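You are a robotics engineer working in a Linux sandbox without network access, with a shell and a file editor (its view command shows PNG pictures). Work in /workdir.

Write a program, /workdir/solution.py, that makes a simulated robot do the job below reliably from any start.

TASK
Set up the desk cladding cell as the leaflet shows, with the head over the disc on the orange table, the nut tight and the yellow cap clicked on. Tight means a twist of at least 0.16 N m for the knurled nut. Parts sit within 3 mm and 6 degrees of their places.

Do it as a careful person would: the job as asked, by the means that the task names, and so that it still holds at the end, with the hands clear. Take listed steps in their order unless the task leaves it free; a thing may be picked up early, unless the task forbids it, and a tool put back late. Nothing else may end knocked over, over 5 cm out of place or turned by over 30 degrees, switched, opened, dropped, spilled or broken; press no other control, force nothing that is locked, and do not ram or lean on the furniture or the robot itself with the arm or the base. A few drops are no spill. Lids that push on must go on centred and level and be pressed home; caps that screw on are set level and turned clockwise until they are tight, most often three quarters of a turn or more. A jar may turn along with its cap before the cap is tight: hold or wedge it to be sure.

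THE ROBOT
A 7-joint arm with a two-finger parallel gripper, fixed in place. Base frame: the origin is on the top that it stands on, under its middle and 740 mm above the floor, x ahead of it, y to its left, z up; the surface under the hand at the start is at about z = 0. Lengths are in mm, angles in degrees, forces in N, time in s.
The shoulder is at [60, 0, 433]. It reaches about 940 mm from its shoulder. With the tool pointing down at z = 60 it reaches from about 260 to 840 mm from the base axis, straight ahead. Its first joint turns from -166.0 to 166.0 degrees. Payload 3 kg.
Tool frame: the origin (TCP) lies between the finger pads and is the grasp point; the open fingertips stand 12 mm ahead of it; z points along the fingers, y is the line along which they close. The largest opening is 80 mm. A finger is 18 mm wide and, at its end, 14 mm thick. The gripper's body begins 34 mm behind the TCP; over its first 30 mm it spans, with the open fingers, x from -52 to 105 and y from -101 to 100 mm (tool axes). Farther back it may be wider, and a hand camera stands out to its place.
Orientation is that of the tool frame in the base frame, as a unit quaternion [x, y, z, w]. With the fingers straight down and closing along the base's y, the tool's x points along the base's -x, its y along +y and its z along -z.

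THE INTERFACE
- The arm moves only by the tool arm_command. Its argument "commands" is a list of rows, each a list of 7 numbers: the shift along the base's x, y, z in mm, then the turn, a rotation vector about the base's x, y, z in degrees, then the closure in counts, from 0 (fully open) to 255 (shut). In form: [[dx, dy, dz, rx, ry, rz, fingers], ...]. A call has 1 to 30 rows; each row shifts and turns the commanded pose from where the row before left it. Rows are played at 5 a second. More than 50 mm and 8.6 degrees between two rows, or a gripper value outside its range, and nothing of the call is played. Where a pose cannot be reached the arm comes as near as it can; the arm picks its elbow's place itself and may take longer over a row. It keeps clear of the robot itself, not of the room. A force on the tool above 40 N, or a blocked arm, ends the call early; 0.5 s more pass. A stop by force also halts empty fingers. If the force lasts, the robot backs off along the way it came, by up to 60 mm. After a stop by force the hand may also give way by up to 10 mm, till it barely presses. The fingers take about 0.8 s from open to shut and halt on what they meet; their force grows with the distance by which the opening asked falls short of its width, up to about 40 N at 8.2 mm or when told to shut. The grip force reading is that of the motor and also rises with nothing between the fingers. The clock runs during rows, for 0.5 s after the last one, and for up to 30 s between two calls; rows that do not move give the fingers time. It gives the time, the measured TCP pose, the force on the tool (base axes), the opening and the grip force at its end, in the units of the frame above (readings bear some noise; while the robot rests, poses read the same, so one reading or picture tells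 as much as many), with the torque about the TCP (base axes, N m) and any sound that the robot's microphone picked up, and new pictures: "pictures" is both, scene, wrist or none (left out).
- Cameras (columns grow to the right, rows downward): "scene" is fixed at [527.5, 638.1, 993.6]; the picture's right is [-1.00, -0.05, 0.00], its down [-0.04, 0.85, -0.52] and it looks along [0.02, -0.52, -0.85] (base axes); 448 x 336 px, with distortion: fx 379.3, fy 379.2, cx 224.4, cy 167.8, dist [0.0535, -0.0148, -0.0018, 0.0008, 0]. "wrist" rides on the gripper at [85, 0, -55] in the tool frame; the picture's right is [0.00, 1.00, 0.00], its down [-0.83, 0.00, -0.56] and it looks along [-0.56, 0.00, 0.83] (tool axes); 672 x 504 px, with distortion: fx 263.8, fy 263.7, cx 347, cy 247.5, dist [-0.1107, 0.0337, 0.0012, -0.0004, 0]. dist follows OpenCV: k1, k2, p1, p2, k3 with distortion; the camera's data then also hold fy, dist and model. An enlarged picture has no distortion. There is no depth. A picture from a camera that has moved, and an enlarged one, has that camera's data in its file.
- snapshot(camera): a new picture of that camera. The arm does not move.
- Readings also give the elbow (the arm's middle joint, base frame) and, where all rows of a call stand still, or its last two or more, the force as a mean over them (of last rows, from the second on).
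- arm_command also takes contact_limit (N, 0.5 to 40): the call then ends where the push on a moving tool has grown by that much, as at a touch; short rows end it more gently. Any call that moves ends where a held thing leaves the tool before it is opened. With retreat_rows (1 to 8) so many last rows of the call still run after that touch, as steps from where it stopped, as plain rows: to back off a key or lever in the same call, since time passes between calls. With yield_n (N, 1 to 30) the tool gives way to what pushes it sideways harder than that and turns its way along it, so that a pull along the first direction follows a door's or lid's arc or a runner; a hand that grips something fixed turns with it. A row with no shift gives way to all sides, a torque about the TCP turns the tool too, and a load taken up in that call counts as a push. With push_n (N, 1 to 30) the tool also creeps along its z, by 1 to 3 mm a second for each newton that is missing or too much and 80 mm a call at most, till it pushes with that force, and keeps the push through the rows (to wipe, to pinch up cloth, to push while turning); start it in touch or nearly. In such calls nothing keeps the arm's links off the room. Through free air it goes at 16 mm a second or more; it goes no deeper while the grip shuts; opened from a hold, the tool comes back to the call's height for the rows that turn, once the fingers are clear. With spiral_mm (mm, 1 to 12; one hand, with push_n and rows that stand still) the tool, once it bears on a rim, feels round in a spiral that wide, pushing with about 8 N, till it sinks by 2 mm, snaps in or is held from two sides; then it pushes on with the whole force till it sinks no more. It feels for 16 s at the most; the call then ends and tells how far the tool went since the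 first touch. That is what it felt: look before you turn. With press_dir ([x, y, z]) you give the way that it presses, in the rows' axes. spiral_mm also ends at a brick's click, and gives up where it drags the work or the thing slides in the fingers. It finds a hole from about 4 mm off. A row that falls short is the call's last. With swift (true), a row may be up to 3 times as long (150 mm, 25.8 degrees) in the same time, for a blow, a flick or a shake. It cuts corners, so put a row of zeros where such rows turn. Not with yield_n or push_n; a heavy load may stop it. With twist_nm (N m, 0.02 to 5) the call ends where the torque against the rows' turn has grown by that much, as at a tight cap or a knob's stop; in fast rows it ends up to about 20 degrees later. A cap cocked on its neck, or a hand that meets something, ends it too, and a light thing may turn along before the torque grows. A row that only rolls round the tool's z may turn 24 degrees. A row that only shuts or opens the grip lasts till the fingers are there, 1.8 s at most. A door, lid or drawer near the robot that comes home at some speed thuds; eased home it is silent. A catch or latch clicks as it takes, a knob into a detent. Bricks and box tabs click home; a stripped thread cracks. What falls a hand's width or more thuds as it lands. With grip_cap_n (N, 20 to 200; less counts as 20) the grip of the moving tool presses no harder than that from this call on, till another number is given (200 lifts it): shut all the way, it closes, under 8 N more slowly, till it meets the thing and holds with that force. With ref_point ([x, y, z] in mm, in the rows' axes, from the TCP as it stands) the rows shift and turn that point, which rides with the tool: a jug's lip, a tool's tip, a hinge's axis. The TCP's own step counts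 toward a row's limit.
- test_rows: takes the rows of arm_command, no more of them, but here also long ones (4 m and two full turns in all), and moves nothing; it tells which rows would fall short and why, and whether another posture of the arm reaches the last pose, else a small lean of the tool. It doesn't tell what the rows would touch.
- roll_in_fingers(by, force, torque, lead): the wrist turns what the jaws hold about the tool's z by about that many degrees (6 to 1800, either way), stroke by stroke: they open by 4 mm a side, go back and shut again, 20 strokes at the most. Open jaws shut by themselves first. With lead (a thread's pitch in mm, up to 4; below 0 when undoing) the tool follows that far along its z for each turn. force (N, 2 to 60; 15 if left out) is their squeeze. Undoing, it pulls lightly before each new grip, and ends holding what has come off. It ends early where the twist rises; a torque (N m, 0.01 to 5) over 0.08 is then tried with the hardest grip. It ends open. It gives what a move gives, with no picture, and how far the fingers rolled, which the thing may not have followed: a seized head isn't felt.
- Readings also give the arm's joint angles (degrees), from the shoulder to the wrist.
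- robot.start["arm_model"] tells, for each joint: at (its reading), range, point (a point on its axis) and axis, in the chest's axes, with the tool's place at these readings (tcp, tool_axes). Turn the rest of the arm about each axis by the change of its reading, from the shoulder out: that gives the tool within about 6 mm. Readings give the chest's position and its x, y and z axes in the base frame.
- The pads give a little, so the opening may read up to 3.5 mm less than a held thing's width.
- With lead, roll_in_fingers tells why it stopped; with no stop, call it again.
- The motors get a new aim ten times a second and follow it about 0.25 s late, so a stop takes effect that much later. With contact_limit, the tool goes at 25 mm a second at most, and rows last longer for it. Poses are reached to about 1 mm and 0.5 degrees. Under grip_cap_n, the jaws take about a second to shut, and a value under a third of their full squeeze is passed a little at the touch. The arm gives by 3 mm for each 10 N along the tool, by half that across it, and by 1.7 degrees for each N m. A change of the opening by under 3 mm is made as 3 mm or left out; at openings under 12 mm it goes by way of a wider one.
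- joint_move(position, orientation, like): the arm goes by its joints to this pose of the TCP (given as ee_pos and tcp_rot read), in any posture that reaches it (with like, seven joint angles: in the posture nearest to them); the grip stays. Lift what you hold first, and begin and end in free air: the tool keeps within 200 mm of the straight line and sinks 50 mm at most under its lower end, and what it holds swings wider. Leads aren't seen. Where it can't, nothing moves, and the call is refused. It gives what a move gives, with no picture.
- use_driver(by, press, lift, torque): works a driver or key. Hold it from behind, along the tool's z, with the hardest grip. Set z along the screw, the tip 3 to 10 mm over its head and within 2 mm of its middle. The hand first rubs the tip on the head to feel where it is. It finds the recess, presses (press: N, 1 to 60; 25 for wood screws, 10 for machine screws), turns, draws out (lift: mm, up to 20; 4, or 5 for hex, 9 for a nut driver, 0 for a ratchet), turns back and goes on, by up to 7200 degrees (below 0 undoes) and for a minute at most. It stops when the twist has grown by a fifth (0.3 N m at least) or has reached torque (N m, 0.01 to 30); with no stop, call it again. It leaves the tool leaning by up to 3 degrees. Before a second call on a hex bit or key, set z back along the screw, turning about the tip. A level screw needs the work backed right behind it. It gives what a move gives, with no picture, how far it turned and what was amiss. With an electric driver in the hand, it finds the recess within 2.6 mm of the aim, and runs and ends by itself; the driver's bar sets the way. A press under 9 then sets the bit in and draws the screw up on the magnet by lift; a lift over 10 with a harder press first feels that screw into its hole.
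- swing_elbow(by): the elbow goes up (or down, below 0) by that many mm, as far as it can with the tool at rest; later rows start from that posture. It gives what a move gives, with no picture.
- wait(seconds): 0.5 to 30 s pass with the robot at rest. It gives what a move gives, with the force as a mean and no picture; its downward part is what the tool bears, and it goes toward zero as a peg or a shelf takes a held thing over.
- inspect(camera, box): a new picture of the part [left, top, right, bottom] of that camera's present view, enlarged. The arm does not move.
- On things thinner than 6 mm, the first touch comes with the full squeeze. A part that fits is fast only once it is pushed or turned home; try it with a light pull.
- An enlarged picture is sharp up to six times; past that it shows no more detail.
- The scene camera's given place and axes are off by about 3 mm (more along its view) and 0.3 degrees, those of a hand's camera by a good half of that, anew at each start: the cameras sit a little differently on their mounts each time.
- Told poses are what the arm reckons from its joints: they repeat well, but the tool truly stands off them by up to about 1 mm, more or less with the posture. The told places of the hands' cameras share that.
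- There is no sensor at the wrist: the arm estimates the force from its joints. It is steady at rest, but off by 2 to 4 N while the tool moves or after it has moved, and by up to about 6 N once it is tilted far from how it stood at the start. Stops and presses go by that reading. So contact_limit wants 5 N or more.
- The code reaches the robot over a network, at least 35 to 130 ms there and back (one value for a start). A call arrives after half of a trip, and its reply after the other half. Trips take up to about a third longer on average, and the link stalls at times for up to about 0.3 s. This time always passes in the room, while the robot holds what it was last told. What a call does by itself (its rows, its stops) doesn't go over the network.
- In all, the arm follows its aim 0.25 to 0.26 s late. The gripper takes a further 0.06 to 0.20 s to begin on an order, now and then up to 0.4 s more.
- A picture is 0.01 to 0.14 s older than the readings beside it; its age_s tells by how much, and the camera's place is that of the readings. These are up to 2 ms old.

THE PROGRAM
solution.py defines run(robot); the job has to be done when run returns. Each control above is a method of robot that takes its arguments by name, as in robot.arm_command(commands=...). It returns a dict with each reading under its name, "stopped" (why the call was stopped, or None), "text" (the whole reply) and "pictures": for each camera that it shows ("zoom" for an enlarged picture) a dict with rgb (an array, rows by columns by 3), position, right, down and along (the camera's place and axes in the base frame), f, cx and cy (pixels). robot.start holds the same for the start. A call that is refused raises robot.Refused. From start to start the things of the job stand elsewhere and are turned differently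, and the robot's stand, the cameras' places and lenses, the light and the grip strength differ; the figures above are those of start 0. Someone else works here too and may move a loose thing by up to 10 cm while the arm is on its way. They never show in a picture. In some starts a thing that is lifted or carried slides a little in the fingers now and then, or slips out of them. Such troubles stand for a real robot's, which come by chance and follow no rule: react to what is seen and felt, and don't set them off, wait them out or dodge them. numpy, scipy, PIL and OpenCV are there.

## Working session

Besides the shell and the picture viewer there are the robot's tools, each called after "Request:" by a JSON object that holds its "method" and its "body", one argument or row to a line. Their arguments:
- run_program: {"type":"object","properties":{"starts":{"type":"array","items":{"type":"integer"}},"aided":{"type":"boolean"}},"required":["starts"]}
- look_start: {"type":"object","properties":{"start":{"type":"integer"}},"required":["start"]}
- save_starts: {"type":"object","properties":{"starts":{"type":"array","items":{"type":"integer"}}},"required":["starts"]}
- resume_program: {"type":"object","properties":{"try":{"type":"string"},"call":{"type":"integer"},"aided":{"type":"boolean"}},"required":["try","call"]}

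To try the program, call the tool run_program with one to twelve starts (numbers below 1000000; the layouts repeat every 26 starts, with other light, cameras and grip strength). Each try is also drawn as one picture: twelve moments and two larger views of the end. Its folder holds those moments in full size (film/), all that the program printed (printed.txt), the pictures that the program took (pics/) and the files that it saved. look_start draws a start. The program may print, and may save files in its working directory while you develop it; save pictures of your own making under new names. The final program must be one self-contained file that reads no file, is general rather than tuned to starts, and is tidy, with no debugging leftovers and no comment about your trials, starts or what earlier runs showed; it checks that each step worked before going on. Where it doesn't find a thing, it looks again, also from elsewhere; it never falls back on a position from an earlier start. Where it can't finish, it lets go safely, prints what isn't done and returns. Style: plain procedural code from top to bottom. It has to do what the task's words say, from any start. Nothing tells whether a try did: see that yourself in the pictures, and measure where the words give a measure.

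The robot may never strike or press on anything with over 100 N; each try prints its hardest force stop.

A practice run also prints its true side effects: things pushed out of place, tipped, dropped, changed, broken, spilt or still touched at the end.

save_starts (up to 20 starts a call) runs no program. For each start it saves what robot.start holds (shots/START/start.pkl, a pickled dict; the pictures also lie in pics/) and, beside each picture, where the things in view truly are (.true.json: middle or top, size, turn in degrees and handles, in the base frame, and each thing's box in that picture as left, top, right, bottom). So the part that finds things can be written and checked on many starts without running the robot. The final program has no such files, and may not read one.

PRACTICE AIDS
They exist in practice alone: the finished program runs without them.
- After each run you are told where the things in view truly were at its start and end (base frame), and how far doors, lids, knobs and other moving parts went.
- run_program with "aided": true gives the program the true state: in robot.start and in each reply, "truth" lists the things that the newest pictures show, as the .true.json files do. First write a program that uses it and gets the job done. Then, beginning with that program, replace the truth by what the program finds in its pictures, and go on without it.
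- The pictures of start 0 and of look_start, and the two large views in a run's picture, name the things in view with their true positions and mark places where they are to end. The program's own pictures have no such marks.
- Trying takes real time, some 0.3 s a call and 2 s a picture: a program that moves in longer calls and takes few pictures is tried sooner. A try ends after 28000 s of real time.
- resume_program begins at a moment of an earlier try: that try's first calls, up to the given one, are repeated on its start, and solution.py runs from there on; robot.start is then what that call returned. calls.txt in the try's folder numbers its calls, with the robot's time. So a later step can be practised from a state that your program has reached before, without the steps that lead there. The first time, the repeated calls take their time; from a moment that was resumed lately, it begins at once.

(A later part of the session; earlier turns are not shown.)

Request:
{"method": "run_program", "body": {
  "starts": [179,180,181,182]
}}

```text
start 179: the program ran to its end; ended at 974 s after 470 calls; force stops 0; side effects: none; picture: runs/058_start179/film.png
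truly, at the start (base frame, mm): workpiece disc middle [268.0, 83.0, 9.0], turned 42.0 degrees; small die block middle [794.0, 133.0, 12.0], turned 134.0 degrees; height collar middle [429.0, 116.0, 11.0], turned 166.0 degrees; head arm middle [453.0, 193.0, 11.0], turned -130.0 degrees; powder nozzle middle [699.0, 50.0, 43.0], turned 63.0 degrees; head body middle [458.0, 318.0, 24.0], turned 166.0 degrees; lens barrel middle [495.0, -142.0, 22.0], turned -103.0 degrees; green screen panel middle [206.0, -253.0, 69.0], turned -45.0 degrees; green screen panel middle [167.0, -293.0, 69.0], turned -45.0 degrees; green screen panel middle [246.0, -214.0, 69.0], turned -45.0 degrees; gold spatter guard middle [286.0, -174.0, 32.0], turned -45.0 degrees; knurled nut middle [646.0, 191.0, 8.0], turned -108.0 degrees; yellow dust cap middle [717.0, 365.0, 8.0], turned -49.0 degrees
truly, at the end (base frame, mm): workpiece disc middle [407.0, 0.0, 47.0], turned -4.0 degrees; small die block middle [350.0, -57.0, 50.0], turned -135.0 degrees; height collar middle [463.0, -57.0, 111.0], turned 143.0 degrees; head arm middle [435.0, -28.0, 132.0], turned -135.0 degrees; powder nozzle middle [408.0, -1.0, 111.0], turned -146.0 degrees; head body middle [407.0, 0.0, 168.0], turned -171.0 degrees; lens barrel middle [407.0, 0.0, 204.0], turned -77.0 degrees; green screen panel middle [465.0, -112.0, 71.0], turned -135.0 degrees; green screen panel middle [322.0, -117.0, 71.0], turned -45.0 degrees; green screen panel middle [471.0, 31.0, 71.0], turned -45.0 degrees; gold spatter guard middle [327.0, 26.0, 34.0], turned -135.0 degrees; knurled nut middle [464.0, -57.0, 152.0], turned 177.0 degrees; yellow dust cap middle [406.0, 0.0, 226.0], turned -155.0 degrees
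The cell is set up.

start 180: the program ran to its end; ended at 1012 s after 494 calls; force stops 0; side effects: none; picture: runs/058_start180/film.png
truly, at the start (base frame, mm): workpiece disc middle [681.0, 417.0, 9.0], turned 163.0 degrees; small die block middle [647.0, 12.0, 12.0], turned 161.0 degrees; height collar middle [282.0, 74.0, 11.0], turned -171.0 degrees; head arm middle [785.0, 324.0, 11.0], turned -129.0 degrees; powder nozzle middle [690.0, 201.0, 43.0], turned 169.0 degrees; head body middle [546.0, -151.0, 24.0], turned -85.0 degrees; lens barrel middle [620.0, 331.0, 22.0], turned -1.0 degrees; green screen panel middle [277.0, -182.0, 69.0], turned -45.0 degrees; green screen panel middle [238.0, -222.0, 69.0], turned -45.0 degrees; green screen panel middle [317.0, -143.0, 69.0], turned -45.0 degrees; gold spatter guard middle [356.0, -103.0, 32.0], turned -45.0 degrees; knurled nut middle [404.0, 271.0, 8.0], turned 17.0 degrees; yellow dust cap middle [811.0, 135.0, 8.0], turned -75.0 degrees
truly, at the end (base frame, mm): workpiece disc middle [478.0, 71.0, 47.0], turned 119.0 degrees; small die block middle [422.0, 15.0, 50.0], turned 45.0 degrees; height collar middle [535.0, 14.0, 111.0], turned 135.0 degrees; head arm middle [506.0, 43.0, 132.0], turned -135.0 degrees; powder nozzle middle [479.0, 70.0, 111.0], turned 158.0 degrees; head body middle [478.0, 71.0, 168.0], turned 22.0 degrees; lens barrel middle [478.0, 72.0, 204.0], turned 62.0 degrees; green screen panel middle [536.0, -41.0, 71.0], turned -135.0 degrees; green screen panel middle [392.0, -46.0, 71.0], turned -45.0 degrees; green screen panel middle [541.0, 102.0, 71.0], turned -45.0 degrees; gold spatter guard middle [397.0, 98.0, 34.0], turned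 -135.0 degrees; knurled nut middle [535.0, 14.0, 152.0], turned -3.0 degrees; yellow dust cap middle [477.0, 72.0, 226.0], turned 174.0 degrees
The cell is set up.

start 181: the program ran to its end; ended at 1236 s after 616 calls; force stops 0; side effects: none; picture: runs/058_start181/film.png
truly, at the start (base frame, mm): workpiece disc middle [452.0, 214.0, 9.0], turned 118.0 degrees; small die block middle [628.0, 219.0, 12.0], turned -143.0 degrees; height collar middle [816.0, 152.0, 11.0], turned 145.0 degrees; head arm middle [759.0, 288.0, 11.0], turned -62.0 degrees; powder nozzle middle [600.0, 292.0, 43.0], turned -37.0 degrees; head body middle [707.0, 102.0, 24.0], turned -125.0 degrees; lens barrel middle [681.0, 338.0, 22.0], turned 117.0 degrees; green screen panel middle [348.0, -112.0, 69.0], turned -45.0 degrees; green screen panel middle [308.0, -151.0, 69.0], turned -45.0 degrees; green screen panel middle [388.0, -72.0, 69.0], turned -45.0 degrees; gold spatter guard middle [427.0, -32.0, 32.0], turned -45.0 degrees; knurled nut middle [476.0, 301.0, 8.0], turned -116.0 degrees; yellow dust cap middle [629.0, 466.0, 8.0], turned 130.0 degrees
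truly, at the end (base frame, mm): workpiece disc middle [548.0, 142.0, 47.0], turned 83.0 degrees; small die block middle [492.0, 85.0, 50.0], turned -135.0 degrees; height collar middle [606.0, 85.0, 111.0], turned -103.0 degrees; head arm middle [577.0, 113.0, 132.0], turned -135.0 degrees; powder nozzle middle [550.0, 141.0, 111.0], turned -128.0 degrees; head body middle [549.0, 142.0, 168.0], turned -52.0 degrees; lens barrel middle [548.0, 142.0, 204.0], turned 55.0 degrees; green screen panel middle [607.0, 30.0, 71.0], turned -135.0 degrees; green screen panel middle [464.0, 25.0, 71.0], turned -45.0 degrees; green screen panel middle [611.0, 173.0, 71.0], turned -45.0 degrees; gold spatter guard middle [467.0, 168.0, 34.0], turned -135.0 degrees; knurled nut middle [605.0, 85.0, 152.0], turned -73.0 degrees; yellow dust cap middle [547.0, 142.0, 226.0], turned 97.0 degrees
The cell is set up.

start 182: the program ran to its end; ended at 929 s after 458 calls; force stops 0; side effects: none; picture: runs/058_start182/film.png
truly, at the start (base frame, mm): workpiece disc middle [571.0, 160.0, 9.0], turned 64.0 degrees; small die block middle [788.0, 310.0, 12.0], turned 57.0 degrees; height collar middle [670.0, -109.0, 11.0], turned 56.0 degrees; head arm middle [667.0, 284.0, 11.0], turned 40.0 degrees; powder nozzle middle [588.0, -25.0, 43.0], turned -173.0 degrees; head body middle [483.0, 335.0, 24.0], turned 131.0 degrees; lens barrel middle [663.0, 83.0, 26.0], turned -135.0 degrees; green screen panel middle [277.0, -182.0, 69.0], turned -45.0 degrees; green screen panel middle [238.0, -222.0, 69.0], turned -45.0 degrees; green screen panel middle [317.0, -143.0, 69.0], turned -45.0 degrees; gold spatter guard middle [356.0, -103.0, 32.0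], turned -45.0 degrees; knurled nut middle [580.0, 247.0, 8.0], turned -36.0 degrees; yellow dust cap middle [367.0, 295.0, 8.0], turned 176.0 degrees
truly, at the end (base frame, mm): workpiece disc middle [478.0, 71.0, 47.0], turned 179.0 degrees; small die block middle [422.0, 14.0, 50.0], turned 45.0 degrees; height collar middle [534.0, 14.0, 111.0], turned 51.0 degrees; head arm middle [506.0, 43.0, 132.0], turned -135.0 degrees; powder nozzle middle [479.0, 71.0, 111.0], turned 169.0 degrees; head body middle [479.0, 71.0, 168.0], turned 137.0 degrees; lens barrel middle [478.0, 71.0, 204.0], turned -140.0 degrees; green screen panel middle [536.0, -40.0, 71.0], turned -135.0 degrees; green screen panel middle [392.0, -45.0, 71.0], turned -45.0 degrees; green screen panel middle [542.0, 102.0, 71.0], turned -45.0 degrees; gold spatter guard middle [397.0, 97.0, 34.0], turned -135.0 degrees; knurled nut middle [535.0, 14.0, 152.0], turned -63.0 degrees; yellow dust cap middle [478.0, 72.0, 226.0], turned -72.0 degrees
The cell is set up.
```

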